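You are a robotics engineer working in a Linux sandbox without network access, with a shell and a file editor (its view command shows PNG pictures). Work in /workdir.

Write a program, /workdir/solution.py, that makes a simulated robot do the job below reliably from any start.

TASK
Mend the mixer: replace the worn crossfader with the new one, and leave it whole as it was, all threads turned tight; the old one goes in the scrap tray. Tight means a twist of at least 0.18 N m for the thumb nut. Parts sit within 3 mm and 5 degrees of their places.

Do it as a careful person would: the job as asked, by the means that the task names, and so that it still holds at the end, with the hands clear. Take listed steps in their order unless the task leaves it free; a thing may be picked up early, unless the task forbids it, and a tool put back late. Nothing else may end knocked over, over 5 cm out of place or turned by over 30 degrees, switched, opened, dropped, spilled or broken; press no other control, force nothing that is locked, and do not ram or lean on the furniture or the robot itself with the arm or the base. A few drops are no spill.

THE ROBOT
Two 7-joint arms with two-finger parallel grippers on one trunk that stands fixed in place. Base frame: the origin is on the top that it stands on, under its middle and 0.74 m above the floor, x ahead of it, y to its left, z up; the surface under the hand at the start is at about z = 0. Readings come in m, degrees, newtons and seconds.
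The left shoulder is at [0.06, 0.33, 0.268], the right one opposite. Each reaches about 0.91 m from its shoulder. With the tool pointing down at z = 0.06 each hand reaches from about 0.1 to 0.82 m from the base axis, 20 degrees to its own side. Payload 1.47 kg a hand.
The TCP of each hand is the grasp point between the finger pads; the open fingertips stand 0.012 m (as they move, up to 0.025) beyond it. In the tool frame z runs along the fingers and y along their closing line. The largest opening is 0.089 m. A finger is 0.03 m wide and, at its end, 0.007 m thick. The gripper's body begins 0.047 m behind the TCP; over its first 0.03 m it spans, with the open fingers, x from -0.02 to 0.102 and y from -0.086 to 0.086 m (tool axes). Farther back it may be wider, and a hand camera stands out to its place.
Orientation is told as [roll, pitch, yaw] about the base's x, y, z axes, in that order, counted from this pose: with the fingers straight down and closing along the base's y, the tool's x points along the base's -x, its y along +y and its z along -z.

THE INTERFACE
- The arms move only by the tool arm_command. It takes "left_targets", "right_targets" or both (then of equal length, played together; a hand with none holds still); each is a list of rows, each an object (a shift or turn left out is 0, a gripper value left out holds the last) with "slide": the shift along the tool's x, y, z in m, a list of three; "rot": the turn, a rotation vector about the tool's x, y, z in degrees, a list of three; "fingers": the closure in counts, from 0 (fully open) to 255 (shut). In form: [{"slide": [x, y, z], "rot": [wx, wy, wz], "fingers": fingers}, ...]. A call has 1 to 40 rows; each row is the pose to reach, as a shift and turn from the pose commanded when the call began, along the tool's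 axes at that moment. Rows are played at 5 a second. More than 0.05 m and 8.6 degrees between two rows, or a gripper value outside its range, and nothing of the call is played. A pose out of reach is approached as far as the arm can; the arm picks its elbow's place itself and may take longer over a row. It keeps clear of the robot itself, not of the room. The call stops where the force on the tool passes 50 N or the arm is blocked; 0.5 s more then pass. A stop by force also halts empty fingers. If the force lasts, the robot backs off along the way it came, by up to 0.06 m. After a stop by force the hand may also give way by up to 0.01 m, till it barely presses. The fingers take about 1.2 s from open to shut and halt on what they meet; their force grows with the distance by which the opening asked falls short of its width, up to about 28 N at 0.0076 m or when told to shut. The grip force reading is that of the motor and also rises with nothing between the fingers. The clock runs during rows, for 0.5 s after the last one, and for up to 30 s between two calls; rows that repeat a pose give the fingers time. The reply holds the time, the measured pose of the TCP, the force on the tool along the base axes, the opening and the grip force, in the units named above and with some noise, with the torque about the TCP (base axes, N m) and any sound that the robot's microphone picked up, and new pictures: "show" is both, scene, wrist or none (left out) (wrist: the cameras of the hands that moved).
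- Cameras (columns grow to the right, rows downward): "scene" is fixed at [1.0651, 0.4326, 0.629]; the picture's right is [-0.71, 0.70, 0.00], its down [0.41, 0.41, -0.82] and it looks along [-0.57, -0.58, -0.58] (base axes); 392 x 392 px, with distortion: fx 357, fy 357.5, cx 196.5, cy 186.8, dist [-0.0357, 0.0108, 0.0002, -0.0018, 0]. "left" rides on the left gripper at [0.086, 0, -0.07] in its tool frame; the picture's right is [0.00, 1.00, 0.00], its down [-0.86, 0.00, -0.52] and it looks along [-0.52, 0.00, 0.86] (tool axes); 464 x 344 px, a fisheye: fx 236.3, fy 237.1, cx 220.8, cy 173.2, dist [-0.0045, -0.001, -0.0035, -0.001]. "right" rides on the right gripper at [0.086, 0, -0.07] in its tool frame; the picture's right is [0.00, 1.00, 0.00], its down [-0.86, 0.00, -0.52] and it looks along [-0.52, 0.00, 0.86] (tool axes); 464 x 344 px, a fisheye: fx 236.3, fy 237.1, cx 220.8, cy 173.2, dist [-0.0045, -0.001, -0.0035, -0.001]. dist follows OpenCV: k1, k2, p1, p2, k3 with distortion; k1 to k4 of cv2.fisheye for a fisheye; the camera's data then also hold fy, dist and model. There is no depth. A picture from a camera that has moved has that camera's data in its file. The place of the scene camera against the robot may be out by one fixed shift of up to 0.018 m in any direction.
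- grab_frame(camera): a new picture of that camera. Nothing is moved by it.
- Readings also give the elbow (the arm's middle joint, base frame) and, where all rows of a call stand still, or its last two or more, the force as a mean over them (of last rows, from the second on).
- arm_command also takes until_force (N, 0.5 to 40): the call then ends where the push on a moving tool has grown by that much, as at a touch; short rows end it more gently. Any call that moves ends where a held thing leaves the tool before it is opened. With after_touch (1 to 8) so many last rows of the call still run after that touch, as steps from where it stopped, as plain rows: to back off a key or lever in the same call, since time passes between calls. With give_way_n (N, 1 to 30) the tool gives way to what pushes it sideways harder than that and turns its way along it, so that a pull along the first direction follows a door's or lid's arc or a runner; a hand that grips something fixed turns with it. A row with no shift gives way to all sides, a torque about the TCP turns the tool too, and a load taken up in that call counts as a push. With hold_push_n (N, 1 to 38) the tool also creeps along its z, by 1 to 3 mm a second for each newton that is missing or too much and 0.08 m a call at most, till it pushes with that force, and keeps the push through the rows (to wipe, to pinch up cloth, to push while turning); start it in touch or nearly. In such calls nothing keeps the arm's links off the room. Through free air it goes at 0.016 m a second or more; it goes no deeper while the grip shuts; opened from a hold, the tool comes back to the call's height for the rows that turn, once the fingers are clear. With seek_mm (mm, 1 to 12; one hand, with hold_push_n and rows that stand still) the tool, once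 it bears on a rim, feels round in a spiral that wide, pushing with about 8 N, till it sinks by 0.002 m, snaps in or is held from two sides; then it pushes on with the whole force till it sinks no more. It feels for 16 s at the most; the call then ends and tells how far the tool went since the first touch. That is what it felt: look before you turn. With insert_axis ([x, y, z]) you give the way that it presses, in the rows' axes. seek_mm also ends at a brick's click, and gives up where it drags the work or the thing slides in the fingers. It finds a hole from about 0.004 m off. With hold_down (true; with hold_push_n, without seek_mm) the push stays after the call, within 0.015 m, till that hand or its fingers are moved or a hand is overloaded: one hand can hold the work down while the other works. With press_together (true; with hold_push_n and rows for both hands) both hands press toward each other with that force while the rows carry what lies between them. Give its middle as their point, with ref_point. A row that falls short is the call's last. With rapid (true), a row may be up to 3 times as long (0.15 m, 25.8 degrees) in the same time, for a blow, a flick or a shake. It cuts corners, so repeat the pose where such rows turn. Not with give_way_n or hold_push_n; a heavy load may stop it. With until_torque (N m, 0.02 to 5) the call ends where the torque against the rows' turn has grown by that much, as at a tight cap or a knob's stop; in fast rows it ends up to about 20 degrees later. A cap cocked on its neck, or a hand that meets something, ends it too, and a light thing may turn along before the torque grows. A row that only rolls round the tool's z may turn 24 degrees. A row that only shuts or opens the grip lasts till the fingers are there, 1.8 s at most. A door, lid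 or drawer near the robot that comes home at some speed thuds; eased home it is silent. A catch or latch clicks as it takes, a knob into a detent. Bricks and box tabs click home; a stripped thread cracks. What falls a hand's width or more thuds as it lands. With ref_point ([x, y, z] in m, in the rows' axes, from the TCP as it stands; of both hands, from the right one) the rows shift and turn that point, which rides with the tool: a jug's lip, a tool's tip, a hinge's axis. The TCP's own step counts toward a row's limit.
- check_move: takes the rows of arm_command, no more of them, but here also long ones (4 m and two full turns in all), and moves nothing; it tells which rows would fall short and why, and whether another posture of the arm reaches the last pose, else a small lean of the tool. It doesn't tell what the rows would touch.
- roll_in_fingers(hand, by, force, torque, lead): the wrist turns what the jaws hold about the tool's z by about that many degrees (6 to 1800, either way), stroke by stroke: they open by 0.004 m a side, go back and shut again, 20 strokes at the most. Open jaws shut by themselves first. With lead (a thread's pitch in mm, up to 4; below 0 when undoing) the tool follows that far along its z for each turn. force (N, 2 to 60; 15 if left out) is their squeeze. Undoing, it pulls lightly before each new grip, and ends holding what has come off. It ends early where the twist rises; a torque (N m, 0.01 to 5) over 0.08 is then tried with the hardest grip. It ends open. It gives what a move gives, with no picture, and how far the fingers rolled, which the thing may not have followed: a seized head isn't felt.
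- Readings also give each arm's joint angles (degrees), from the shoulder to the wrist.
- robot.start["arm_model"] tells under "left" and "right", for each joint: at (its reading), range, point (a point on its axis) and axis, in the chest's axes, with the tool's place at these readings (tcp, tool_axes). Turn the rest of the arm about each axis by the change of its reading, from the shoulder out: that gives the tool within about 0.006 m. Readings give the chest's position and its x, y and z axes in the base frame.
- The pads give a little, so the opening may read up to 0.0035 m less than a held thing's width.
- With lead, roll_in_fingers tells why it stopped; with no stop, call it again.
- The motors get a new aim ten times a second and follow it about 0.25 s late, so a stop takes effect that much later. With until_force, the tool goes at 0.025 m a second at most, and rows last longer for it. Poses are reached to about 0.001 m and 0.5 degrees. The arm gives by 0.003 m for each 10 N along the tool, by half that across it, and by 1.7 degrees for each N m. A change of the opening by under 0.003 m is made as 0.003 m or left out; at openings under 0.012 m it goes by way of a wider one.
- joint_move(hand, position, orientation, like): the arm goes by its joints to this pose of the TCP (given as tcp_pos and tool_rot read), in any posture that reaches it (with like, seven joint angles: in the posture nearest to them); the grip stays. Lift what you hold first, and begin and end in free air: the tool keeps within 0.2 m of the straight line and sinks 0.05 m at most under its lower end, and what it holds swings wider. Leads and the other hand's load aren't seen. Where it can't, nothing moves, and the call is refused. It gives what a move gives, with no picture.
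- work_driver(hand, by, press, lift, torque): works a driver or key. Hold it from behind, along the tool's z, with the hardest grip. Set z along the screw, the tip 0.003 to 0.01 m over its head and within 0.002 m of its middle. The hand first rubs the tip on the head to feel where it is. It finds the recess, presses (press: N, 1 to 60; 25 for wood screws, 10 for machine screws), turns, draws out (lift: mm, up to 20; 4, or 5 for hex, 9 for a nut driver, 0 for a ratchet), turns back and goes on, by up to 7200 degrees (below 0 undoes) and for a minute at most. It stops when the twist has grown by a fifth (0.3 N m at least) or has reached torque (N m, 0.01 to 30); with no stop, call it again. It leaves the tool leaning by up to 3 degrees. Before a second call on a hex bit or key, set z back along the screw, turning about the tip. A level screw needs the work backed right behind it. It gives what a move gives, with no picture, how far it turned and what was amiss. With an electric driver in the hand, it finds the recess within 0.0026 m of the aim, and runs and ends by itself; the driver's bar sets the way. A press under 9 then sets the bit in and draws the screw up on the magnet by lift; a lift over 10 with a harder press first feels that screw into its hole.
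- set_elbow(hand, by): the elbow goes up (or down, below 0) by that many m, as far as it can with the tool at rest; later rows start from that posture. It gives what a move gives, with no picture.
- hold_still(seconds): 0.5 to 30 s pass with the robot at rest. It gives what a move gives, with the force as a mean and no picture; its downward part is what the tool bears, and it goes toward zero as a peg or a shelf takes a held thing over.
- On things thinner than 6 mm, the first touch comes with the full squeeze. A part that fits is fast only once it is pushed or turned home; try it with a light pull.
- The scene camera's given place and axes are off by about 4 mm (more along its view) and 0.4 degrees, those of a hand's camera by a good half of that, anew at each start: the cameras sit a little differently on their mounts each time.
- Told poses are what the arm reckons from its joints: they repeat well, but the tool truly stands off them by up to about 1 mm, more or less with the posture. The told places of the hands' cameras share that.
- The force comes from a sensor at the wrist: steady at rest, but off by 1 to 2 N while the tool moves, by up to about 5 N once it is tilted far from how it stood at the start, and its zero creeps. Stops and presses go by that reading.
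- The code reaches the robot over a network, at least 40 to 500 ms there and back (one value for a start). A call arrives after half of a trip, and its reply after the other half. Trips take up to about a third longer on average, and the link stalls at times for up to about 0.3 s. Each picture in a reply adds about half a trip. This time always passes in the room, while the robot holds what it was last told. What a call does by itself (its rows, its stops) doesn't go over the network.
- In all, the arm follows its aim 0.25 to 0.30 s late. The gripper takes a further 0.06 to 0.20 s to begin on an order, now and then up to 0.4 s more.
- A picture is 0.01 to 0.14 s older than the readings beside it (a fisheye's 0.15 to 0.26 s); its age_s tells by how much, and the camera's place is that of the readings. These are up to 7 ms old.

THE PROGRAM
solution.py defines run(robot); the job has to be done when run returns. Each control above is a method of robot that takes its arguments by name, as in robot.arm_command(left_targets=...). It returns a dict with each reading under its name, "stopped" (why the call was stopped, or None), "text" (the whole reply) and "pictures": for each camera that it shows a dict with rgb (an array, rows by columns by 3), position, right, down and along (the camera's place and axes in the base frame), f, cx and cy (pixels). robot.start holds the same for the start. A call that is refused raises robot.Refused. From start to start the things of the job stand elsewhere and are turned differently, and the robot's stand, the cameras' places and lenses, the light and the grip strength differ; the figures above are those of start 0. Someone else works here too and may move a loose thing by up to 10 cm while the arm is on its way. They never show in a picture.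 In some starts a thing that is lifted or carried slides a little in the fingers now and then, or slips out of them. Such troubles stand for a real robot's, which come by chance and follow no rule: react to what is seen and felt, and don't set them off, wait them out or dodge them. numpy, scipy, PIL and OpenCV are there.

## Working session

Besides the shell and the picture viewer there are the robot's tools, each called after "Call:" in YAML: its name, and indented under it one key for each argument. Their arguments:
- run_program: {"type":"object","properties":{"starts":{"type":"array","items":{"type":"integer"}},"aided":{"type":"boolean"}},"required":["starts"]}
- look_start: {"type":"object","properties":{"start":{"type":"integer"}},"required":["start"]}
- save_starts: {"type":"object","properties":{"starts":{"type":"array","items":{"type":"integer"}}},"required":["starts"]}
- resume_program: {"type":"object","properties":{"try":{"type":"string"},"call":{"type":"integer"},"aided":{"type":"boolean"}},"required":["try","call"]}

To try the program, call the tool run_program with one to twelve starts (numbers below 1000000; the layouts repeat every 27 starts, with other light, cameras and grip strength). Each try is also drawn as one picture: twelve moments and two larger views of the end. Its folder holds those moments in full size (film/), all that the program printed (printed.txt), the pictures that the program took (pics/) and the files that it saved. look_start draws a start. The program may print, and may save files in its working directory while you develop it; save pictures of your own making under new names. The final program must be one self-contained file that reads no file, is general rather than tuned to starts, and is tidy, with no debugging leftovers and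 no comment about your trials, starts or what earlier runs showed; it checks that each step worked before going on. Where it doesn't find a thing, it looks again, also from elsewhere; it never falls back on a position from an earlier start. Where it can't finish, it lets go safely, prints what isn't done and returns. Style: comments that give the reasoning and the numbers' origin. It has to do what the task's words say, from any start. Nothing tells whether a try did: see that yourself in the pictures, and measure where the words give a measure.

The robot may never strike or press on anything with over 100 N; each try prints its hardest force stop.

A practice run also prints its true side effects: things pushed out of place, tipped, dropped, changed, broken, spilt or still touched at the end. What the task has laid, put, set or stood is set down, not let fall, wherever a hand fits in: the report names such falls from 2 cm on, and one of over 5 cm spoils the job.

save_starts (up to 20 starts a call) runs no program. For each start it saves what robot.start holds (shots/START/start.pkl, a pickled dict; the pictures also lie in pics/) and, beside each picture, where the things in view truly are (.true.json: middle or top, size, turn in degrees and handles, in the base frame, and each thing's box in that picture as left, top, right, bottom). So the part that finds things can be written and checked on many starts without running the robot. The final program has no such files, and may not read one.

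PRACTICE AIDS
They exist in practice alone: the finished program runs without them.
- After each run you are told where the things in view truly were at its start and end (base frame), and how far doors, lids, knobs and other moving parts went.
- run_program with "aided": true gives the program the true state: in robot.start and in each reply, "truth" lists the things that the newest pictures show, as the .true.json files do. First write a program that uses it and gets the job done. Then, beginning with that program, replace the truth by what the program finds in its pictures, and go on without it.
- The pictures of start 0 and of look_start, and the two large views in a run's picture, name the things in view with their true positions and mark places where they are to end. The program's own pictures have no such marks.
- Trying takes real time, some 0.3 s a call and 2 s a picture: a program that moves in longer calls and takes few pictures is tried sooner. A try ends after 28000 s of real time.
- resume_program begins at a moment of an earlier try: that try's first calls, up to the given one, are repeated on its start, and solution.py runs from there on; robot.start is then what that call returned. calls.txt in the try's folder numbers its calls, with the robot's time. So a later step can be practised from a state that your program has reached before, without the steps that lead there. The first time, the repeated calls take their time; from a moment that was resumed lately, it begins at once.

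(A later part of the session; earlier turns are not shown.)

```bash
cd /workdir && cat dev/src/d_things.py dev/src/b_robot_model.py
```

```text
# ------------------------------------------------------------------------ the things
# Sizes were measured in calibrated pictures. The mixer's frame has its origin on the table
# under its middle; x runs along the crossfader and y towards the knobs.

KNOBS = [(x, y) for x in (-62, 62) for y in (39.4, 70.3, 101.2)]
STUDS = [(-76, -92), (76, -92)]
CHANNELS = [(-46, -26), (46, -26)]
SOCKET = (0, -90)
BOARD, PANEL, DECK = 46, 74, 75  # heights of the circuit board, the knobs' panel, the plate
PLATE_SEAT = at(0, -62, DECK - 1.5)

MIXER = union(
    [box((-100, 100), (-135, 135), (0, BOARD), spacing=30),
     box((-100, 100), (11, 135), (BOARD, PANEL), spacing=30),
     box((-100, 100), (-135, -131), (BOARD, 72), spacing=30)]
    + [box((x, 0.96 * x), (-135, 11), (BOARD, 72), spacing=30) for x in (-100, 100)]
    + [block((x, y, 82), (13, 13, 16)) for x, y in KNOBS]
    + [block((x, y, 59), (15, 17, 26)) + block((x, y, 77), (5, 5, 11)) for x, y in STUDS]
    + [block((x, y, 57), (15.5, 64, 23)) + block((x, y, 78), (2, 8, 18)) for x, y in CHANNELS]
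    + [block((x, SOCKET[1], 53), (6, 26, 14)) for x in (-40, 40)])

PLATE_EDGES = np.vstack(
    [edges(corners(0, 0, 200, 146), 1.5), edges(corners(0, -28, 52, 4)[::-1], 1.5, 4)]
    + [edges(corners(x, y + 62, 4, 52)[::-1], 1.5, 4) for x, y in CHANNELS])
KNOB_EDGES = np.vstack([edges(circle(x, y, 6.3, 8), 90) for x, y in KNOBS])
CLOSED_EDGES = np.vstack([KNOB_EDGES, PLATE_EDGES + np.r_[PLATE_SEAT[:3, 3], 0, 0, 0]])
INSIDE_EDGES = np.vstack([KNOB_EDGES] + [edges(circle(x, y, 8.4, 6, 30), 72, 4) for x, y in STUDS]
                         + [edges(corners(x, y, 15.5, 64), 68.5, 4) for x, y in CHANNELS])
WALL_EDGES = np.vstack([edges([(-95, 5), (95, 5), (95, -131), (-95, -131)], 72, skip=[0]),
                        edges([(-100, 5), (-100, -135), (100, -135), (100, 5)], 72, skip=[3]),
                        edges([(-94, 11), (94, 11)], PANEL, skip=[1])])


def open_edges(view, T):
    """Of the case's rims only those show well that have a dark face in view below them."""
    towards = unit(apply(inv(T), view.T[:3, 3]) - WALL_EDGES[:, :3])
    facing = (towards * np.cross(WALL_EDGES[:, 3:], Z)).sum(1) > 0.1
    return np.vstack([INSIDE_EDGES, WALL_EDGES[facing]])


PANEL_PATTERN = [('plain', 75, patch((-90, 90), (20, 125), 22), 1.5),
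                 ('light', 75, patch((-90, 90), (20, 125), 22), -1),
                 ('light', 90, np.array(KNOBS), 0.6),
                 ('light', 75, border(224, 294, 30), -1),
                 ('table', 40, border(290, 360, 40), 1.5)]
CLOSED_PATTERN = PANEL_PATTERN + [
    ('plain', 75, patch((-92, 92), (-127, 3), 20), 1.5), ('light', 75, patch((-92, 92), (-127, 3), 20), 2.5),
    ('brass', 85, np.vstack([circle(x, y, 7, 4) for x, y in STUDS]), 1)]
OPEN_PATTERN = PANEL_PATTERN + [
    ('light', 70, np.array(list(product((-46, 46), range(-52, 1, 13)))), 1), ('brass', 70, np.array(STUDS), 0.5),
    ('plain', 46, patch((-60, 60), (-110, -60), 20), -1), ('light', 70, border(194, 264, 25), -1.5)]

TRAY = union([box((-75, 75), (-55, 55), (0, 4), spacing=30)]
             + [box((x, x), (-55, 55), (0, 28), pad=3, spacing=30) for x in (-73, 73)]
             + [box((-75, 75), (y, y), (0, 28), pad=3, spacing=30) for y in (-53, 53)])
TRAY_FLOOR = 4
TRAY_PATTERN = [('red', 30, border(140, 100, 14), 2), ('red', 30, border(110, 70, 18), 1),
                ('red', 30, border(168, 128, 16), -2)]
BLOCK = box((-50, 50), (-25, 25), (0, 12), pad=2, spacing=30)
BLOCK_PATTERN = [('brown', 14, patch((-44, 44), (-19, 19), 11), 3),
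                 ('brown', 14, border(118, 68, 14), -2), ('table', 0, border(140, 90, 20), 1)]
# The leaflet is a sheet of 420 x 297 that leans back by 27 degrees on a prop.
LEAFLET = (box((-210, 210), (0, 4), (0, 297), pad=12, spacing=60).moved(at(0, -96) @ turn(X, -27))
           + box((-210, 210), (0, 96), (0, 170), pad=12, spacing=60))
LEAFLET_PATTERN = [('table', 0, patch((-200, 200), (-112, -112), 25), 1),
                   ('table', 0, patch((-200, 200), (-150, -150), 25), 0.5)]
for height in (10, 70, 130, 190, 250):
    sheet = (height * 0.51 - 96,) * 2
    LEAFLET_PATTERN += [('paper', height, patch((-200, 200), sheet, 25), 0.5),
                        ('table', height, patch((-200, 200), sheet, 40), -0.3),
                        ('paper', height, patch((-228, 228), sheet, 456), -0.3)]


TABLE = box((-1000, 2000), (-1500, 1500), (-200, 0), spacing=3000)
TILTS = (0, 8, -8, 16, -16, 24, -24, 32, -32)


class Grip:
    """A way to hold a part: the tool's pose in the part's frame, and the width it reads."""

    def __init__(self, tool, width, tilt, plan=None):
        self.tool, self.width, self.tilt = tool, width, tilt
        self.opening = min(width + 14, OPEN)
        self.plan = plan or self  # the grip as it was meant, which all choices go by


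class Part:
    """Something to take off or put on. Its frame lies in the middle of its main body.

    half: half that body's size. inset: how far above its bottom the fingers end.
    entry: how far above its seat it first meets what it fits on.
    """
    rests = [np.eye(4)]
    yaws = (0, 180)  # the turns that leave it the same
    distance = 150  # for a close look
    sure = 0.65  # a score from which no other pose need be tried
    rounding = 0  # how much smaller its outline looks than its box

    def __init__(self, name, colour, seat):
        self.name, self.colour, self.seat = name, colour, seat
        self.T, self.fitted = None, True
        self.settled = False  # it was set down, or seen closely, at T

    @property
    def upright(self):
        return self.T[2, 2] > 0.9

    def span(self, axis):
        """The width and the middle that the fingers find along one of its axes."""
        return 2 * np.abs(axis) @ self.half, np.zeros(3)

    def rest_of(self, T):
        return max(self.rests, key=lambda rest: rest[2, :3] @ T[2, :3])

    def lying(self, x, y, floor, yaw, rest):
        return at(x, y, floor - self.shape.moved(rest).bottom(), yaw) @ rest

    def grip(self, rest, yaw, tilt):
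        axes = tool_axes(yaw, tilt)
        width, middle = self.span((inv(rest) @ axes)[:3, 1])
        # Tilted, the 30 mm wide finger dips a corner; moved on a little it covers more.
        lean = np.sin(np.radians(tilt))
        low = self.inset - np.abs(rest[2, :3]) @ self.half + 15 * abs(lean)
        tip = apply(rest, middle) + Z * low + 12 * lean * tool_axes(yaw)[:3, 0]
        return Grip(inv(rest) @ backed(pose(tip) @ axes, tip_length(width)), width, tilt)

    def grips(self, T):
        return [self.grip(self.rest_of(T), yaw, tilt) for yaw in (0, 90, 180, 270) for tilt in TILTS]

    def vertices(self, T):
        return np.array(list(product((-1, 1), repeat=3))) * (self.half - self.rounding)

    def outline(self, view, T):
        vertices = self.vertices(T)
        uv = view.project(apply(T, vertices)).astype(np.float32)
        return edges(vertices[cv2.convexHull(uv, clockwise=True, returnPoints=False)[:, 0]], step=2.5)

    def pattern(self):
        return [(self.colour, 10, circle(0, 0, 5, 6), 2), (self.colour, 10, circle(0, 0, 22), -1)]

    def marks(self, view, T):
        """How well the marks that tell its ends apart agree with a pose."""
        return 0


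class Cap(Part):
    half, inset, entry, rounding, sure = np.array([11, 7, 8.5]), 2.5, 9, 0.6, 0.9
    shape = block((0, 0, 0), 2 * half, spacing=8)
    rests = [turn(X, a) for a in (0, 90, 180, 270)] + [turn(Y, a) for a in (90, 270)]

    def marks(self, view, T):
        """A white line runs along its top."""
        if T[:3, 2] @ unit(view.T[:3, 3] - T[:3, 3]) < 0.25:
            return 0
        line, *sides = (view.read('shade', apply(T, [(x, y, 8.5) for x in range(-7, 8, 2)]))
                        for y in (0, -3.5, 3.5))
        return np.clip(np.median(line - np.maximum(*sides)) - 0.15, -0.15, 0.3)


class Nut(Part):
    """A twelve-sided disc, 10 mm thick, on a collar."""
    half, inset, entry, sure = np.array([12.4, 12.4, 7.5]), 2.5, 8, 0.85
    shape = block((0, 0, 0), 2 * half, spacing=9)
    rests = [turn(X, a) for a in (0, 90, 180, 270)]
    climb, thread = 0.8 / 360, 6 * 360  # per degree; the stud holds six turns
    undone = 0  # degrees from tight

    def tool_at(self, grip, yaw, more=0):
        """The tool's pose on the nut as it stands on its thread, or when undone by more."""
        return raised(self.T, max(self.undone + more, 0) * self.climb) @ turn(Z, yaw) @ grip.tool

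    def grips(self, T):
        if abs(T[2, 2]) < 0.7:
            return super().grips(T)
        return [self.grip(self.rest_of(T), yaw, tilt) for yaw in range(0, 360, 30) for tilt in TILTS]

    def span(self, axis):
        return (15 if abs(axis[2]) > 0.7 else 24.8), np.zeros(3)

    def vertices(self, T):
        """Lying flat, only the disc's upper face is lit well enough to be seen."""
        rings = [(12.5, 7.5), (12.5, -2.5), (7.2, -7.5)]
        if abs(T[2, 2]) > 0.7:
            rings = [rings[int(T[2, 2] < 0)]]
        return np.array([(x, y, z) for radius, z in rings for x, y in circle(0, 0, radius, 24)])

    def marks(self, view, T):
        """Its hole is dark. Upside down, the collar lifts that off the middle of the disc."""
        if abs(T[2, 2]) < 0.7:
            return 0.1
        end = 7.5 * np.sign(T[2, 2])
        hole, rim = (view.read('shade', apply(T, np.c_[circle(0, 0, r), np.full(12, end)])) for r in (0.6, 3.6))
        return np.clip(0.3 * (np.sort(rim)[1] - hole.mean()), -0.15, 0.3)


class Plate(Part):
    half, inset, entry = np.array([100, 73, 1.5]), 10.5, 15
    shape = block((0, 0, 0), 2 * half, spacing=20) + box((-5, 5), (10, 60), (1.5, 25))
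    yaws, distance = (0,), 230

    def span(self, axis):
        return 10, np.array([0, 24, 0])  # the handle's end nearest to the plate's middle

    def grips(self, T):
        return [self.grip(np.eye(4), yaw, tilt) for yaw in (90, 270) for tilt in TILTS]

    def outline(self, view, T):
        return PLATE_EDGES

    def pattern(self):
        face = patch((-92, 92), (-65, 65), 22)
        return [('plain', 3, face, 2), ('light', 3, face, 1), ('plain', 3, border(222, 168, 20), -2),
                ('light', 15, patch((0, 0), (15, 55), 10), -0.7)]


class Fader(Part):
    half, inset, entry = np.array([38, 9, 11]), 5, 16
    shape = union([block((0, 0, 0), 2 * half, spacing=10), box((-4, 4), (-1, 1), (11, 29.5))]
                  + [block((x, 0, -14.25), (4, 4, 6.5)) for x in (-22, 22)])
    rests = [turn(X, 90), np.eye(4), turn(X, 270)]
    distance, sure = 180, 0.95

    def span(self, axis):
        if abs(axis[2]) > 0.7:  # from between its pins to the lever's tip
            return 40.5, Z * 9.25
        return super().span(axis)

    def pattern(self):
        return [(self.colour, 14, patch((-32, 32), (-5, 5), 8), 2),
                (self.colour, 14, border(98, 50, 12), -1.5)]

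    def marks(self, view, T):
        """The grey lever stands on one side, two brass pins on the other."""
        lever = view.read('plain', apply(T, [(x, 0, z) for x in (-2, 0, 2) for z in (19, 22, 25, 28)]))
        pins = view.read('brass', apply(T, [(x, 0, z) for x in (-22, 22) for z in (-14, -16)]))
        return 0.3 * (lever.mean() + pins.mean())


# ------------------------------------------------------------------ the robot's body

SHOULDER = {'left': np.array([60, 330, 268.0]), 'right': np.array([60, -330, 268.0])}
DOWN = np.diag([-1.0, 1, -1, 1])  # the tool's axes at roll, pitch, yaw = 0
CAMERA = np.array([86, 0, -70.0])  # the hand camera in the tool frame
OPEN = 88.7
# Link lengths, from robot.start["arm_model"].
UPPER_ARM, FOREARM, WRIST_OFFSET, WRIST_TO_TCP = 297.7, 351.2, 76, 247
REACH = 632  # shoulder to wrist; 649 is the straight arm, which follows poorly
SPIN = 140  # the last joint turns further, but then the arm swings its elbow out


def tip_length(opening):
    """How far the fingertips stand beyond the TCP: they swing forward as they close."""
    return np.interp(opening, [0, 12, 23, 33, 47, 68, OPEN],
                     [24.8, 25.6, 25.8, 25.2, 23.8, 19.9, 12.8])


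@lru_cache(None)
def gripper_shape(opening):
    """The hand in its tool frame. All but the fingers' ends carry a pad for safety."""
    tip, y = tip_length(opening), opening / 2
    knuckle = max(58, y + 38)
    parts = [box((-20, 20), (-knuckle, knuckle), (-50, -85), pad=4, spacing=22),
             box((-12, 12), (-22, 22), (-80, -140), pad=30, spacing=30),
             box((70, 102), (-17, 17), (-52, -88), pad=5, spacing=20),
             box((30, 80), (-12, 12), (-85, -125), pad=8, spacing=25),
             rod(Z * -150, Z * -WRIST_TO_TCP, 50)]
    for side in (-1, 1):
        parts += [box((-15, 15), (side * y, side * (y + 7)), (tip, tip - 20), spacing=7.5),
                  box((-15, 15), (side * y, side * (y + 14)), (tip - 20, tip - 40), spacing=10),
                  box((-15, 15), (side * (y + 4), side * (y + 28)), (tip - 42, -50), pad=3)]
    return union(parts)


class Posture:
    """The elbow-up posture that the arm takes for a tool pose."""

    def __init__(self, side, T):
        self.T, self.shoulder, z = T, SHOULDER[side], T[:3, 2]
        self.flange = T[:3, 3] - WRIST_TO_TCP * z
        back = self.shoulder - self.flange
        for _ in range(4):  # the wrist's offset points back along the forearm
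            offset = unit(back - z * (back @ z))
            self.wrist = self.flange + WRIST_OFFSET * offset
            self.stretch = norm(self.wrist - self.shoulder)
            line = (self.wrist - self.shoulder) / self.stretch
            up = unit(Z - line * line[2])
            along = (UPPER_ARM ** 2 + self.stretch ** 2 - FOREARM ** 2) / (2 * self.stretch)
            self.elbow = (self.shoulder + along * line
                          + np.sqrt(max(UPPER_ARM ** 2 - along ** 2, 0)) * up)
            forearm = unit(self.elbow - self.wrist)
            # The forearm's axis passes the elbow 77.5 mm to the outside.
            back = 0.975 * forearm + 0.221 * unit(up - forearm * (up @ forearm))
        self.spin = np.degrees(np.arctan2(-back @ T[:3, 1], -back @ T[:3, 0]))
        self.bend = angle(-back, z)  # near 0 the wrist is singular

    def possible(self, slack=0):
        return (220 < self.stretch < REACH + slack and abs(self.spin) < SPIN + 2 * slack
                and 22 - slack < self.bend < 150)

    def effort(self):
        """A cost that favours an upright tool, a bent arm and a centred last joint."""
        return (angle(self.T[:3, 2], -Z) + max(self.stretch - 600, 0) / 5
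                + (self.spin / 50) ** 2)

    def shape(self, opening, elbow=None):
        elbow = self.elbow if elbow is None else elbow
        return (gripper_shape(round(opening)).moved(self.T) + rod(self.flange, self.wrist, 50)
                + rod(self.wrist, elbow, 52) + rod(elbow, (elbow + self.shoulder) / 2, 56))


def tool_axes(yaw, tilt=0):
    """Fingers down, then tilted about their closing line; a tilt above 0 lifts the camera."""
    return turn(Z, yaw) @ turn(Y, tilt) @ DOWN


# The arms' columns, and the pole with its clamp that stands between them.
STAND = union([rod(s * (1, 1, 0), s, 65) for s in SHOULDER.values()]
              + [rod((0, 0, 0), (-130, 0, 700), 30), box((-90, 60), (-35, 35), (0, 70), pad=5)])
```

```bash
cd /workdir && cat dev/src/a_geometry.py dev/src/c_vision.py
```

```text
"""Replace the worn crossfader of the scratch mixer.

The order is the leaflet's: caps, thumb nuts and plate come off, the worn fader goes
into the scrap tray, the new one goes in, then plate, nuts and caps go back on.

Every thing is looked at just before it is handled, and every grasp and path is checked
against a model of the scene made of boxes. Fits are found by touch. A step that goes
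wrong raises Trouble and is begun again from what the cameras then show.

Lengths are mm, angles degrees, forces N, torques N m. A pose is a 4 x 4 matrix.
"""
from functools import cached_property, lru_cache
from itertools import islice, product

import cv2
import numpy as np
from scipy.spatial.transform import Rotation


class Trouble(Exception):
    """A step did not go as meant; it may be tried again."""


class GiveUp(Exception):
    """The job cannot be finished."""


# ------------------------------------------------------------------------ geometry

X, Y, Z = np.eye(3)
norm = np.linalg.norm


def unit(v):
    return v / np.maximum(norm(v, axis=-1, keepdims=True), 1e-9)


def pose(place=(0, 0, 0), axes=np.eye(3)):
    T = np.eye(4)
    T[:3, :3], T[:3, 3] = axes, place
    return T


def turn(axis, degrees=1.0):
    return pose(axes=cv2.Rodrigues(np.radians(degrees * np.asarray(axis, float)))[0])


def at(x, y, z=0, yaw=0):
    return pose((x, y, z)) @ turn(Z, yaw)


def inv(T):
    return pose(-T[:3, :3].T @ T[:3, 3], T[:3, :3].T)


def apply(T, points):
    return np.asarray(points) @ T[:3, :3].T + T[:3, 3]


def rotvec(T):
    return Rotation.from_matrix(T[:3, :3]).as_rotvec(degrees=True)


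def yaw_of(T):
    return np.degrees(np.arctan2(T[1, 0], T[0, 0]))


def angle(u, v):
    return np.degrees(np.arccos(np.clip(unit(u) @ unit(v), -1, 1)))


def apart(A, B):
    return norm(A[:3, 3] - B[:3, 3])


def raised(T, by):
    return pose(Z * by) @ T


def backed(T, by):
    """A tool pose drawn back along its fingers."""
    return T @ pose(Z * -by)


def ramp(values, zero, one):
    return np.clip((values - zero) / (one - zero), 0, 1)


class Shape:
    """Boxes, each wrapped in a pad, and balls that cover their surfaces."""

    def __init__(self, frames=(), halves=(), pads=(), balls=()):
        self.frames = np.reshape(frames, (-1, 4, 4))  # these map the world into each box
        self.halves = np.reshape(halves, (-1, 3))
        self.pads = np.asarray(pads, float)
        self.balls = np.reshape(balls, (-1, 4))  # x, y, z, radius

    def __add__(self, other):
        return Shape(*(np.concatenate([getattr(self, name), getattr(other, name)])
                       for name in ('frames', 'halves', 'pads', 'balls')))

    def moved(self, T):
        balls = self.balls.copy()
        balls[:, :3] = apply(T, balls[:, :3])
        return Shape(self.frames @ inv(T), self.halves, self.pads, balls)

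    def local(self, points):
        return self.frames[:, :3, :3] @ points.T + self.frames[:, :3, 3:]

    def depth(self, points):
        """Each point's distance from the shape, below 0 inside it."""
        q = np.abs(self.local(points)) - self.halves[..., None]
        d = np.sqrt((np.maximum(q, 0) ** 2).sum(1)) + np.minimum(q.max(1), 0)
        return (d - self.pads[:, None]).min(0, initial=1e3)

    def gap(self, other):
        return (other.depth(self.balls[:, :3]) - self.balls[:, 3]).min(initial=1e3)

    def bottom(self):
        return (self.balls[:, 2] - self.balls[:, 3]).min()

    def top(self):
        return (self.balls[:, 2] + self.balls[:, 3]).max()

    def hides(self, eye, points, grow=0):
        """Which points lie behind the shape as seen from the eye (a point on it does not)."""
        hidden = np.zeros(len(points), bool)
        end = 1 - 2 / norm(points - eye, axis=1)
        for frame, half in zip(self.frames, self.halves + self.pads[:, None] + grow):
            start = apply(frame, eye)
            if np.any(np.abs(start) > half):
                way = apply(frame, points) - start + 1e-9
                a, b = (-half - start) / way, (half - start) / way
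                hidden |= (np.maximum(np.minimum(a, b).max(1), 0)
                           < np.minimum(np.maximum(a, b).min(1), end))
        return hidden


def box(xs, ys, zs, pad=0, spacing=16):
    low, high = np.sort([xs, ys, zs], axis=1).T
    ticks = [np.linspace(a, b, int(np.ceil((b - a) / spacing)) + 1) for a, b in zip(low, high)]
    points = np.array(list(product(*ticks)))
    points = points[((points == low) | (points == high)).any(1)]
    return Shape(pose(-(low + high) / 2), (high - low) / 2, [pad],
                 np.c_[points, np.full(len(points), pad)])


def block(centre, size, **options):
    return box(*[(c - s / 2, c + s / 2) for c, s in zip(centre, size)], **options)


def rod(a, b, radius):
    a, b = np.asarray(a, float), np.asarray(b, float)
    z = unit(b - a)
    x = np.eye(3)[np.argmin(np.abs(z))]
    x = unit(x - z * (x @ z))
    y = z[[1, 2, 0]] * x[[2, 0, 1]] - z[[2, 0, 1]] * x[[1, 2, 0]]
    points = np.linspace(a, b, int(2 * norm(b - a) / radius) + 2)
    return Shape(inv(pose((a + b) / 2, np.c_[x, y, z])), (0, 0, norm(b - a) / 2), [radius],
                 np.c_[points, np.full(len(points), radius)])


def union(shapes):
    return sum(shapes, Shape())


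# -------------------------------------------------------------------------- pictures

def table_tint(rgb):
    """The table's colour as log ratios red / green and blue / green: the white balance."""
    f = cv2.GaussianBlur(rgb.astype(np.float32), (0, 0), 1.5) + 4
    tints = np.log(f[..., ::2] / f[..., 1:2])[f[..., 1] > 50]
    tint = np.array([-0.2, -0.17])  # the usual grey green
    for radius in (0.2, 0.12, 0.08):
        near = tints[norm(tints - tint, axis=1) < radius]
        if len(near) > 500:
            tint = np.median(near, axis=0)
    return tint


class View:
    """One picture, where it was taken from, and what of the robot stood in its way."""

    def __init__(self, picture, mount, tint, screen):
        u, _, v = np.linalg.svd(np.transpose([picture[k] for k in ('right', 'down', 'along')]))
        self.T = pose(np.multiply(picture['position'], 1000), u @ v) @ mount
        self.rgb, self.tint, self.screen = picture['rgb'], tint, screen
        self.focal = np.array([picture['f'], picture['fy']])
        self.centre = np.array([picture['cx'], picture['cy']])
        self.dist, self.fisheye = picture['dist'], picture['model'] == 'fisheye'
        self.glaring = (self.rgb[..., 1] > 245).mean() > 0.3  # too bright to tell colours

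    def project(self, points):
        x, y, z = apply(inv(self.T), points).T
        k = self.dist
        if self.fisheye:
            r = np.hypot(x, y) + 1e-9
            t = np.arctan2(r, z)
            scale = t * np.polyval([k[3], k[2], k[1], k[0], 1], t * t) / r
        else:
            z = np.maximum(z, 1)
            scale = np.polyval([k[4], k[1], k[0], 1], np.minimum((x * x + y * y) / z ** 2, 2)) / z
        return np.c_[x, y] * scale[:, None] * self.focal + self.centre

    def sees(self, points, things=Shape()):
        uv, eye = self.project(points), self.T[:3, 3]
        seen = ((uv > 3) & (uv < np.subtract(self.rgb.shape[1::-1], 4))).all(1)
        if self.fisheye:  # the lens leaves the picture's corners black
            seen &= norm((uv - self.centre) / self.focal, axis=1) < 1.03
        inside = points[seen]
        seen[seen] = ~(self.screen.hides(eye, inside, grow=2) | things.hides(eye, inside))
        return seen

    def sample(self, channel, uv):
        uv = uv.astype(np.float32)
        return cv2.remap(self.channels[channel], uv[..., 0], uv[..., 1], cv2.INTER_LINEAR,
                         borderMode=cv2.BORDER_REPLICATE)

    def read(self, channel, points):
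        return self.sample(channel, self.project(points)[None])[0]

    @cached_property
    def channels(self):
        """How much each pixel looks like each material, from 0 to 1, and its brightness.

        Colours are log ratios against the table's, so that light and shade drop out.
        In (warm, cool): grey is (0.23, 0.16), paper (0.27, 0.05), wood (0.5, -0.2),
        brass (0.5, -0.8), red (1.3, 0.1) and blue (-0.5, 0.8).
        """
        f = cv2.GaussianBlur(self.rgb.astype(np.float32), (0, 0), 0.7) + 4
        warm, cool = np.moveaxis(np.log(f[..., ::2] / f[..., 1:2]) - self.tint, 2, 0)
        warm, cool, grey = warm.astype(np.float32), cool.astype(np.float32), f.mean(2)
        table = ramp(np.hypot(warm, cool), 0.2, 0.11)
        lit = grey[(table > 0.5) & (grey > 40)]
        level = float(np.median(lit)) if len(lit) > 500 else 110.0
        shade = np.log(grey / level + 0.1) - 0.1
        table *= ramp(shade, -1.5, -1.1)
        plain = ramp(np.hypot(warm - 0.23, cool - 0.13), 0.22, 0.12)
        coloured = ramp(shade, -1.9, -1.5)  # in the black, colour is only noise
        glare = 0.5 * ramp(shade, 0.25, 0.45) * (1 - table)  # shiny faces turn white: no vote either way
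        shade_around, table_around = (cv2.morphologyEx(c, cv2.MORPH_CLOSE, np.ones((55, 55)))
                                      for c in (shade, table))
        return {
            'shade': shade,
            'table': table,
            'plain': plain,
            'light': ramp(shade, -0.6, 0.6),
            'paper': ramp(np.hypot(warm - 0.27, cool - 0.04), 0.2, 0.1) * ramp(shade, -0.7, -0.3),
            'red': ramp(warm + cool, 0.45, 0.95) * ramp(warm, 0.4, 0.7) * coloured,
            'brass': np.maximum(ramp(-cool, 0.05, 0.5) * ramp(warm, 0.05, 0.25) * coloured, glare),
            'brown': ramp(warm - cool, 0.25, 0.55) * ramp(warm, 1.05, 0.85) * coloured,
            'blue': np.maximum(ramp(cool - warm, 0.15, 0.6) * coloured, glare),
            'black': np.maximum(ramp(shade_around - shade, 0.35, 0.95), plain * table_around),
        }


def plan_view(views, channels, xs, ys, z, things):
    """Maps of the plane at height z: +1 for each view that shows the material, -1 if not."""
    points = np.stack(np.broadcast_arrays(xs[:, None], ys[None], z), -1).reshape(-1, 3)
    maps = {channel: np.zeros((len(xs), len(ys)), np.float32) for channel in channels}
    for view in [view for view in views if not view.glaring] or views:
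        seen = view.sees(points, things).reshape(len(xs), len(ys))
        uv = view.project(points).reshape(len(xs), len(ys), 2)
        for channel in channels:
            maps[channel] += seen * (2 * view.sample(channel, uv) - 1)
    return maps


def sweep(views, pattern, centre, radius, step, yaws, floor=0, things=Shape(), count=4):
    """The places on a level where a pattern fits the views best, as (score, pose).

    A pattern is a list of (material, height, points, weight): a weight above 0 wants
    that material at those points, one below 0 wants anything else.
    """
    n = int(radius / step)
    rim = int(max(norm(points, axis=1).max() for _, _, points, _ in pattern) / step) + 1
    xs, ys = (c + step * np.arange(-n - rim, n + rim + 1) for c in centre[:2])
    maps = {z: plan_view(views, {c for c, h, _, _ in pattern if h == z}, xs, ys, floor + z, things)
            for z in {z for _, z, _, _ in pattern}}
    scores = np.zeros((len(yaws), 2 * n + 1, 2 * n + 1), np.float32)
    for score, yaw in zip(scores, yaws):
        for channel, z, points, weight in pattern:
            votes = maps[z][channel] * (weight / len(points))
            for i, j in np.rint(points @ turn(Z, -yaw)[:2, :2] / step).astype(int) + rim:
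                score += votes[i:i + 2 * n + 1, j:j + 2 * n + 1]
    best, found = scores.max(0) / sum(abs(weight) for *_, weight in pattern), []
    for _ in range(count):
        i, j = np.unravel_index(best.argmax(), best.shape)
        found.append((best[i, j], at(xs[rim + i], ys[rim + j], floor, yaws[scores[:, i, j].argmax()])))
        best[max(i - rim // 2, 0):i + rim // 2 + 1, max(j - rim // 2, 0):j + rim // 2 + 1] = -9
    return found


def patch(xs, ys, step):
    """Points that fill a rectangle."""
    return np.array(list(product(*(np.linspace(a, b, int((b - a) / step) + 1) for a, b in (xs, ys)))))


def corners(x, y, length, width):
    return [(x + i * length / 2, y + j * width / 2) for i, j in ((-1, -1), (1, -1), (1, 1), (-1, 1))]


def circle(x, y, radius, sides=12, start=0):
    a = np.radians(start + np.arange(sides) * 360 / sides)
    return np.c_[x + radius * np.cos(a), y + radius * np.sin(a)]


def edges(polygon, z=None, step=5, skip=()):
    """Points along a polygon's sides, each with its side's direction (n x 6).

    Counterclockwise from the camera, it is brighter within than without.
    """
    polygon = np.array(polygon, float) if z is None else np.c_[polygon, np.full(len(polygon), z)]
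    found = []
    for i, (a, b) in enumerate(zip(polygon, np.roll(polygon, -1, axis=0))):
        n = max(int(norm(b - a) / step), 1)
        if i not in skip:
            found += [np.r_[a + (b - a) * (k + 0.5) / n, unit(b - a)] for k in range(n)]
    return np.array(found)


def border(length, width, step, y=0):
    return edges(corners(0, y, length, width), 0, step)[:, :2]


def find_steps(view, channel, points, ways, radius):
    """Looks across each projected edge point for the channel's step, within radius pixels."""
    uv = view.project(points)
    along = view.project(points + 0.1 * ways) - uv
    along /= norm(along, axis=1, keepdims=True) + 1e-9
    out = along[:, ::-1] * (-1, 1)
    offsets = np.arange(-radius - 1.5, radius + 1.6, 0.5)
    line = uv[:, None] + offsets[:, None] * out[:, None]
    profile, shade = (sum(view.sample(name, line + k * along[:, None]) for k in (-1, 0, 1)) / 3
                      for name in (channel, 'shade'))
    if channel == 'shade':  # a blurred edge lies halfway in brightness, not in its log
        profile = np.exp(shade - shade.max(1, keepdims=True))
    elif channel == 'brass':  # a nut's side is too dark to have a colour, so its lit top is used
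        lit = profile * np.exp(shade)
        profile = lit / (lit.max(1, keepdims=True) + 1e-6) * profile.max(1, keepdims=True)
    steps, offsets = profile[:, :-4] - profile[:, 4:], offsets[2:-2]
    k = np.argmax(steps[:, 1:-1] * np.exp(-0.5 * (offsets[1:-1] / radius) ** 2), axis=1) + 1
    a, b, c = (steps[np.arange(len(k)), k + i] for i in (-1, 0, 1))
    offset = offsets[k] + 0.25 * np.clip((a - c) / np.minimum(a - 2 * b + c, -1e-6), -1, 1)
    return uv + out * offset[:, None], out, (b >= a) & (b >= c) & (b > 0.13)


LEVEL = (6, 6, 0, 0, 0, 4)  # how far a thing that stands level may be off: mm and degrees
MOUNT = (2.5, 2.5, 3, 0.25, 0.25, 0.25)  # the same for a hand's camera, from the task's text


def fit(views, outline, T, channel='shade', spread=LEVEL, things=lambda T: Shape(),
        radii=(8, 6, 4, 2.5, 2, 2), mount=False, within=1):
    """Moves a model until its edges lie on those in the views.

    outline(view, T) gives the model's edges in its own frame. With mount, the views'
    common camera is corrected too. Returns the pose, the share of the visible edge
    points that match, their number, and the camera's correction.
    """
    def moved(v):
        return pose(v[:3]) @ turn(v[3:])

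    def errors(v):
        for view, told in zip(views, cameras):
            view.T = told @ moved(v[6:])
        model = pose(v[:3]) @ T @ pose(axes=(inv(T) @ turn(v[3:6]) @ T)[:3, :3])
        return model, np.concatenate([((view.project(apply(model, own)) - uv) * out).sum(1)
                                      for view, own, uv, out in matches] + [np.zeros(0)])

    cameras, matches, visible = [view.T for view in views], [], 0
    scale = np.r_[spread, np.multiply(MOUNT, mount)]
    free, v = np.flatnonzero(scale), np.zeros(12)
    model, error = errors(v)
    for radius in radii:
        matches, visible, around = [], 0, things(model)
        for view in views:
            own = outline(view, model)
            own = own[view.sees(apply(model, own[:, :3]), around)]
            if len(own):
                uv, out, good = find_steps(view, channel, apply(model, own[:, :3]),
                                           own[:, 3:] @ model[:3, :3].T, radius)
                matches.append((view, own[good, :3], uv[good], out[good]))
                visible += len(own)
        for _ in range(3):  # Gauss-Newton; wrong matches weigh little, and spread is a prior
            error = errors(v)[1]
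            slope = np.transpose([errors(v + 0.01 * scale * np.eye(12)[i])[1] - error
                                  for i in free]) / 0.01
            weighted = slope.T / (1 + (3 * error / radius) ** 2)
            v[free] -= scale[free] * np.linalg.solve(weighted @ slope + np.eye(len(free)),
                                                     weighted @ error + v[free] / scale[free])
        model, error = errors(v)
    for view, told in zip(views, cameras):
        view.T = told
    matched = int((np.abs(error) < within).sum())
    return model, matched / max(visible, 1), matched, moved(v[6:])
```

```bash
cd /workdir && cat dev/harness.py dev/x2.py dev/mock.py dev/off.py dev/lg.sh dev/sub.py dev/build.sh
```

```text
# ======================================================================== dev harness
import pickle as _pk, time as _time, traceback as _tb
_LOG = open('log.txt', 'a', buffering=1); _T = [0.0]; _TRUTH = {}; _VIEWS = []
def P(*a): _LOG.write(' '.join(map(str, (f'{_T[0]:4.0f}', *a))) + '\n')
def _f(v, n=1): return '(' + ' '.join(f'{x:.{n}f}' for x in np.ravel(v)) + ')'
def _p(T): return 'None' if T is None else _f(T[:3, 3]) + f' yaw {yaw_of(T):.1f} up {_f(T[2, :3], 2)}'
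def _truth(names=None):
    for t in _TRUTH.get('last') or []:
        if names is None or any(n in t['name'] for n in names):
            P('      TRUE', t['name'], _f(np.multiply(t.get('centre', t.get('top')), 1000), 0), t['yaw'], t.get('tilt'))
class _Proxy:
    def __init__(s, r): s._r = r; s.start = r.start; s.Refused = r.Refused; _TRUTH['last'] = r.start.get('truth'); s.n = 0
    def __getattr__(s, name):
        fn = getattr(s._r, name)
        def call(**kw):
            s.n += 1
            try: o = fn(**kw)
            except s.Refused as e: P('REFUSED', name, e); raise
            _T[0] = o.get('time', _T[0])
            if o.get('truth'): _TRUTH['last'] = o['truth']
            if name == 'grab_frame': P(f'    #{s.n} picture', kw['camera']); return o
            h = kw.get('hand') or ('left' if 'left_targets' in kw else 'right')
            opts = {k: (v if not isinstance(v, list) else '') for k, v in kw.items() if not k.endswith('targets') and k != 'hand'}
            ex = [(k, v) for k, v in o.items() if k not in ('stopped', 'text', 'time', 'truth', 'pictures', 'taken', 'arm_model') and not k.startswith(('left', 'right', 'chest', 'stopped'))]
            st = (o['stopped'] or '').replace('the force on the tool changed by as much as was asked', 'TOUCH').replace('stopped in ', '').replace(f' ({h} hand)', '')
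            if h + '_tcp_pos' in o:
                P(f'    #{s.n}', h[0], name if name != 'arm_command' else f'{len(kw[h + "_targets"])}r', _f(np.multiply(o[h + '_tcp_pos'], 1000)), _f(o[h + '_tool_rot'], 0), 'F' + _f(o[h + '_wrist_force']),
                  'Tz %.2f' % o[h + '_ft_torque'][2], 'w%.1f' % (1000 * o[h + '_gripper_width']), 'j7 %.0f' % o[h + '_joint angles'][6], opts or '', st[:110], ex or '')
            else: P(name, o['text'])
            return o
        return call
def _show(x):
    if isinstance(x, Arm): return x.side
    if isinstance(x, Part): return x.name
    if isinstance(x, np.ndarray): return _p(x) if x.shape == (4, 4) else _f(x)
    if isinstance(x, Grip): return f'grip(w{x.width:.0f} {_f(x.tool[:3, 3])} z{_f(x.tool[:3, 2], 2)})'
    if isinstance(x, (list, tuple)): return '[' + ', '.join(map(_show, x[:5])) + ']'
    if isinstance(x, float): return f'{x:.2f}'
    if isinstance(x, View): return f'view{getattr(x, "n", "")}'
    return str(x)[:40] if isinstance(x, (int, str, bool, type(None), np.generic)) else type(x).__name__
def _trace(cls, name, after=None, enter=True):
    fn = getattr(cls, name, None)
    if fn is None: return
    def wrapped(self, *a, **k):
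        if enter: P('>', name, *map(_show, a))
        try: r = fn(self, *a, **k)
        except Exception as e: P('!', name, type(e).__name__, e); raise
        if after: after(self, a, r)
        return r
    setattr(cls, name, wrapped)
_view0 = Scene.view
def _view(self, camera, picture=None):
    v = _view0(self, camera, picture); v.n = len(_VIEWS)
    _VIEWS.append(dict(cam=camera, t=_T[0], T=v.T.copy(), mount=self.arms[camera].mount if camera in self.arms else np.eye(4), rgb=v.rgb, tint=v.tint, focal=v.focal, centre=v.centre, dist=v.dist, fisheye=v.fisheye,
                       screen=(v.screen.frames, v.screen.halves, v.screen.pads), truth=_TRUTH.get('last'), mixer=self.mixer, tray=self.tray, block=self.block, leaflet=self.leaflet, parts=[(p.T, p.fitted) for p in self.parts],
                       tools={s: (a.T, a.width, a.held and self.parts.index(a.held), a.grip and a.grip.tool) for s, a in self.arms.items()}))
    _pk.dump(_VIEWS[-1], open('views.pkl', 'ab')); P('      view', v.n, camera)
    return v
Scene.view = _view
_sweep0 = sweep
def sweep(*a, **k):
    r = _sweep0(*a, **k); P('      sweep', a[1][0][0], *[f'{s:.2f} {_f(T[:3, 3], 0)} {yaw_of(T):.0f};' for s, T in r[:2]]); return r
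_trace(Scene, 'fit_mixer', lambda s, a, r: (P('      mixer', _p(r[0])[:-20], f'share {r[1]:.2f} n {r[2]}', _f(r[3][:3, 3]) + _f(rotvec(r[3]), 2) if r[3][0, 3] else ''), _truth(['mixer'])), enter=False)
for _n in ('survey', 'calibrate', 'locate_mixer', 'overview'): _trace(Scene, _n)
_trace(Scene, 'find_things', lambda s, a, r: _truth(['new', 'tray', 'block', 'leaflet', 'mixer']))
for _n in ('put_aside','scrap','push_on','screw_on','pull_off','unscrew','hold_down','fetch','park','hand_over','offer','start_nut','grasp_nut','recover','find','locate_tray','set_down','finish'): _trace(Job, _n)
_trace(Job, 'grasp', lambda s, a, r: P('      grasped', _show(r)))
_trace(Job, 'recognise', lambda s, a, r: (P('      recognise', a[0].name, len(a[2]), 'starts', f'{r[0]:.2f}', _p(r[1])), _truth([a[0].name])), enter=False)
_trace(Job, 'check_hold', lambda s, a, r: P('      hold', _show(a[0].grip)))
_run = run
def print(*a): P('PRINT', *a); __import__('builtins').print(f'{_T[0]:.0f}', *a)
def run(robot):
    t0 = _time.time()
    try: _run(_Proxy(robot))
    except Exception: P(_tb.format_exc()); print(_tb.format_exc()[-300:])
    P('END real', _time.time() - t0, 'cpu', _time.process_time())
"""Kinematic stand-in for the robot: checks the planning on every layout without the simulator."""
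import sys; sys.path.insert(0,'/workdir/dev')
from off import *
import sol, traceback
class Mock:
    class Refused(Exception): pass
    def __init__(s,n):
        s.start,s.views=start_views(n); s.start=dict(s.start); s.r=dict(s.start); s.T={h:tool(s.start,h) for h in SHOULDER}; s.t=0; s.job=None; s.tz=0; s.calls=0
    def reply(s,h,stopped=None,**kw):
        T=s.T[h]; P=Posture(h,T); r=s.r
        r.update({h+'_tcp_pos':T[:3,3]/1000,h+'_tool_rot':Rotation.from_matrix((T@DOWN)[:3,:3]).as_euler('xyz',degrees=True),h+'_elbow':P.elbow/1000,h+'_joint angles':[0]*6+[P.spin*(1 if h=='left' else -1)]})
        s.calls+=1; return {**r,'stopped':stopped,**kw}
    def set_elbow(s,hand,by): return s.reply(hand)
    def arm_command(s,left_targets=None,right_targets=None,**o):
        h='left' if left_targets else 'right'; rows=left_targets or right_targets; assert len(rows)<=40
        T0=prev=s.T[h]; s.t+=.8
        for r in rows:
            T=T0@pose(np.multiply(r['slide'],1000))@turn(r['rot']); w=rotvec(inv(prev)@T)
            assert apart(T,prev)<=50 and (norm(w)<=8.6 or (norm(w[:2])<.1 and norm(w)<=24)),(apart(T,prev),w)
            s.t+=max(.2,apart(T,prev)/25 if 'until_force' in o else 0); prev=T
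            if 'fingers' in r: s.r[h+'_gripper_width']=max(OPEN*(1-r['fingers']/255),s.stop.get(h,0) if r['fingers']==255 else 0)/1000; s.t+=.6
        s.T[h]=prev; return s.reply(h,heard='snap' if 'hold_push_n' in o else None)
def trial(n,verbose=False):
    L=layout(n); rob=Mock(n); rob.stop={}; job=Job(rob); notes=[]; t0=time.time()
    def survey():
        job.leaflet=tpose(L['leaflet']); job.set_mixer(tpose(L['scratch mixer'])); job.tray=tpose(L['scrap tray'])
        job.block=sweep(rob.views,BLOCK_PATTERN,(500,0),600,6,np.arange(0,180,10),things=job.things())[0][1]
        t=L['new crossfader']; job.new.T=pose(np.multiply(t['centre'],1000)*(1,1,0)+Z*9)@turn(Z,t['yaw'])@turn(X,90)@pose(Z*-6); job.overviews=list(rob.views)
        for arm in job.arms.values(): arm.move(raised(arm.aim,max(380-arm.aim[2,3],0)),40)
        job.overview(); a=job.nearest(apply(job.mixer,(*SOCKET,0))); job.calibrate(a); job.calibrate(job.other(a)); job.overviews=list(rob.views)
    job.survey=survey; job.view=lambda *a:None
    job.find_mixer=lambda v,r,**k:(job.mixer,np.eye(4)); job.fit_mixer=lambda v,T,**k:(job.mixer,1,99,np.eye(4)); job.check_hold=lambda a:None
    job.recognise=lambda part,v,st:(1,part.T); job.locate_tray=lambda arm:job.look(arm,job.tray[:3,3],250,slant=18)
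    g0=job.grasp
    def grasp(arm,grip,part,T=None):
        rob.stop[arm.side]=grip.width; notes.append(f'{arm.side[0].upper()}{grip.tilt or ""}'+('e' if grip.width==76 else 'x' if grip.width==40.5 else '')); return g0(arm,grip,part,T)
    job.grasp=grasp
    def lower(arm,T,beyond,force):
        if arm.held in job.nuts and T[2,3]>70: T=raised(T,4.8)
        arm.move(T,5,until_force=3); return 0
    Arm.lower=lower
    Arm.tug=lambda arm:False; ng=job.nut_grip
    def nut_grip(n):
        a,g=ng(n); job.nut_tilt=g.tilt; lo,hi=job.stroke(a,g,n); notes.append(f'<{hi-lo}>'); return a,g
    job.nut_grip=nut_grip
    tn=job.turn_nut
    def turn_nut(arm,grip,nut,a,b,*r,**k):
        y=tn(arm,grip,nut,a,b,*r,**k)
        if b<a and nut.undone<0: arm.torque=Z*.4
        return y
    job.turn_nut=turn_nut; h0=job.hold_down
    def hold(helper,T):
        rob.stop[helper.side]=0
        p0=helper.move; helper.move=lambda T,step=20,**k:None if step==3 else p0(T,step,**k)
        h0(helper,T); del helper.move
        notes.append(f'h{angle(helper.aim[:3,2],-Z):.0f}(%d,%d)'%tuple(apply(inv(job.mixer)@T,(0,0,25))[:2].round()))
    pp=job.plan_pull
    def plan_pull(part):
        r=pp(part)
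        if r[2] is None and part is not job.plate: notes.append('NOHELP')
        return r
    job.plan_pull=plan_pull
    job.hold_down=hold; ho=job.hand_over
    def hand(g,u): a=ho(g,u); notes.append('@%d,%d,%d'%tuple(a.held.T[:3,3])); return a
    job.hand_over=hand
    try:
        job.survey()
        for name,step,part in job.steps(): notes.append('|'); step(part)
        job.finish(); res='ok'
    except Exception as e:
        res=f'FAIL {type(e).__name__} {e}'
        if verbose or not isinstance(e,(Trouble,GiveUp)): traceback.print_exc(limit=-4)
    print(n,res,f'{rob.t:.0f}s cpu {time.time()-t0:.0f}',' '.join(x for x in notes if x).replace(' | ','|'),flush=True)
    return job
if __name__=='__main__':
    from multiprocessing import Pool
    ns=[int(a) for a in sys.argv[1:]] or [i for i in range(27) if i!=17]
    if len(ns)==1: trial(ns[0],True)
    else:
        with Pool(2) as p: 
            class _N:
                pass
            def f(n): trial(n)
            import os
        pid=os.fork()
        for n in ns[pid>0::2]: trial(n)
        if pid: os.wait()
import sys,pickle,glob,json,time; sys.path.insert(0,'/workdir/dev')
from sol import *
from layouts import layout
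def save(ims,out='/workdir/v/a.png',cols=2):
    h=max(i.shape[0] for i in ims); w=max(i.shape[1] for i in ims)
    W=np.zeros((h*((len(ims)+cols-1)//cols),w*cols,3),np.uint8)
    for k,i in enumerate(ims):
        if i.ndim==2: i=np.dstack([np.uint8(255*np.clip(i,0,1))]*3)
        W[(k//cols)*h:(k//cols)*h+i.shape[0],(k%cols)*w:(k%cols)*w+i.shape[1]]=i
    cv2.imwrite(out,W[...,::-1])
def logs(run): return {e['tag']:e for e in pickle.load(open(f'/workdir/runs/{run}_start0/log.pkl','rb'))}
def tool(r,h): return pose(np.multiply(r[h+'_tcp_pos'],1000),Rotation.from_euler('xyz',r[h+'_tool_rot'],degrees=True).as_matrix())@DOWN
def screen(r): return union(Posture(h,tool(r,h)).shape(r[h+"_gripper_width"]*1000,np.multiply(r[h+"_elbow"],1000)) for h in SHOULDER)
def start_views(s):
    st=pickle.load(open(f'/workdir/shots/{s}/start.pkl','rb'))
    return st,[View(p,np.eye(4),table_tint(p['rgb']),screen(st)) for p in st['pictures'].values()]
def tpose(t): return at(*np.multiply(t['centre'][:2],1000),0,t['yaw'])
def big(v,sc=2,g=.7): return cv2.resize((255*(v.rgb/255.)**g).astype(np.uint8),None,fx=sc,fy=sc,interpolation=cv2.INTER_CUBIC)
def dots(im,v,P,sc=2,col=(255,0,255),r=18):
    for u,w in v.project(np.array(P)):
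        if abs(u)<2000 and abs(w)<2000: cv2.circle(im,(int((u+.5)*sc*16-8),int((w+.5)*sc*16-8)),r,col,-1,cv2.LINE_AA,4)
    return im
STARTS=sorted(int(d.split('/')[-1]) for d in glob.glob('/workdir/shots/*'))
def wrap(a,m=360): return (a+m/2)%m-m/2
def records(d):
    out=[]
    with open(f'/workdir/runs/{d}/views.pkl','rb') as f:
        while True:
            try: out.append(pickle.load(f))
            except EOFError: return out
def view_of(r,mount=None):
    v=View.__new__(View); v.T=r['T'].copy() if mount is None else r['T']@inv(r['mount'])@mount
    for k in ('rgb','tint','focal','centre','dist','fisheye'): setattr(v,k,r[k])
    v.screen=Shape(*r['screen']); v.glaring=(v.rgb[...,1]>245).mean()>0.3; v.rec=r; return v
class FakeRobot:
    class Refused(Exception): pass
    def __init__(s): s.start=pickle.load(open('/workdir/shots/0/start.pkl','rb'))
def job_of(r):
    j=Job(FakeRobot()); j.mixer=r['mixer']
    for p,(T,f) in zip(j.parts,r['parts']): p.T,p.fitted=T,f
    for k in ('tray','block','leaflet'): setattr(j,k,r.get(k))
    for s,(T,w,h,g) in r['tools'].items():
        a=j.arms[s]; a.T=a.aim=T; a.width=w
        if g is not None and h is not None: a.held=j.parts[h]; a.grip=Grip(g,w,0)
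    return j
def true(r,name): return [t for t in r['truth'] or [] if name in t['name']]
def crop(v,P,half=50,sc=3,ch=None,pts=None):
    u=v.project(np.array([P]))[0]; M=np.float32([[sc,0,sc*(half-u[0])],[0,sc,sc*(half-u[1])]])
    src=(255*(v.rgb/255.)**.7).astype(np.uint8) if ch is None else np.dstack([np.uint8(255*np.clip(v.channels[ch],0,1))]*3)
    im=cv2.warpAffine(src,M,(2*half*sc,)*2,flags=cv2.INTER_CUBIC)
    if pts is not None:
        for a,b in v.project(pts)@M[:,:2].T+M[:,2]: cv2.circle(im,(int(a*16),int(b*16)),16,(255,0,255),-1,cv2.LINE_AA,4)
    return im
#!/bin/bash
# lg.sh run from to [grep -v pattern]
awk -v a=$2 -v b=$3 '$1>=a && $1<=b' /workdir/runs/$1/log.txt | grep -v "TRUE scr\|picture\|sweep\|^ *[0-9]* ! ${4:+\\|$4}" | sed "s/; the commanded pose[^[]*//; s/'insert_axis': '', //; s/the [a-z]* tool went since the first touch/went/; s/it sank and bears again, or is held from two sides/SANK/; s/np.float64//; s/ up (0.00 0.00 1.00)//; s/  */ /g" | cut -c1-${W:-190}
def sub(f,a,b,n=1):
    f='/workdir/dev/src/'+{'a':'a_geometry','b':'b_robot_model','c':'c_vision','d':'d_things','e':'e_arm','f':'f_scene','g':'g_job'}[f]+'.py'
    s=open(f).read(); assert s.count(a)==n,(f,a,s.count(a)); open(f,'w').write(s.replace(a,b))
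def between(f,a,b,new):
    f='/workdir/dev/src/'+{'a':'a_geometry','b':'b_robot_model','c':'c_vision','d':'d_things','e':'e_arm','f':'f_scene','g':'g_job'}[f]+'.py'
    s=open(f).read(); i=s.index(a); j=s.index(b,i) if b else len(s); open(f,'w').write(s[:i]+new+s[j:])
#!/bin/bash
# build.sh [harness files...] : concatenates the modules into solution.py (and dev/sol.py for offline use)
cd /workdir; cat dev/src/[a-z]_*.py > dev/sol.py; cat dev/sol.py "$@" > solution.py
```

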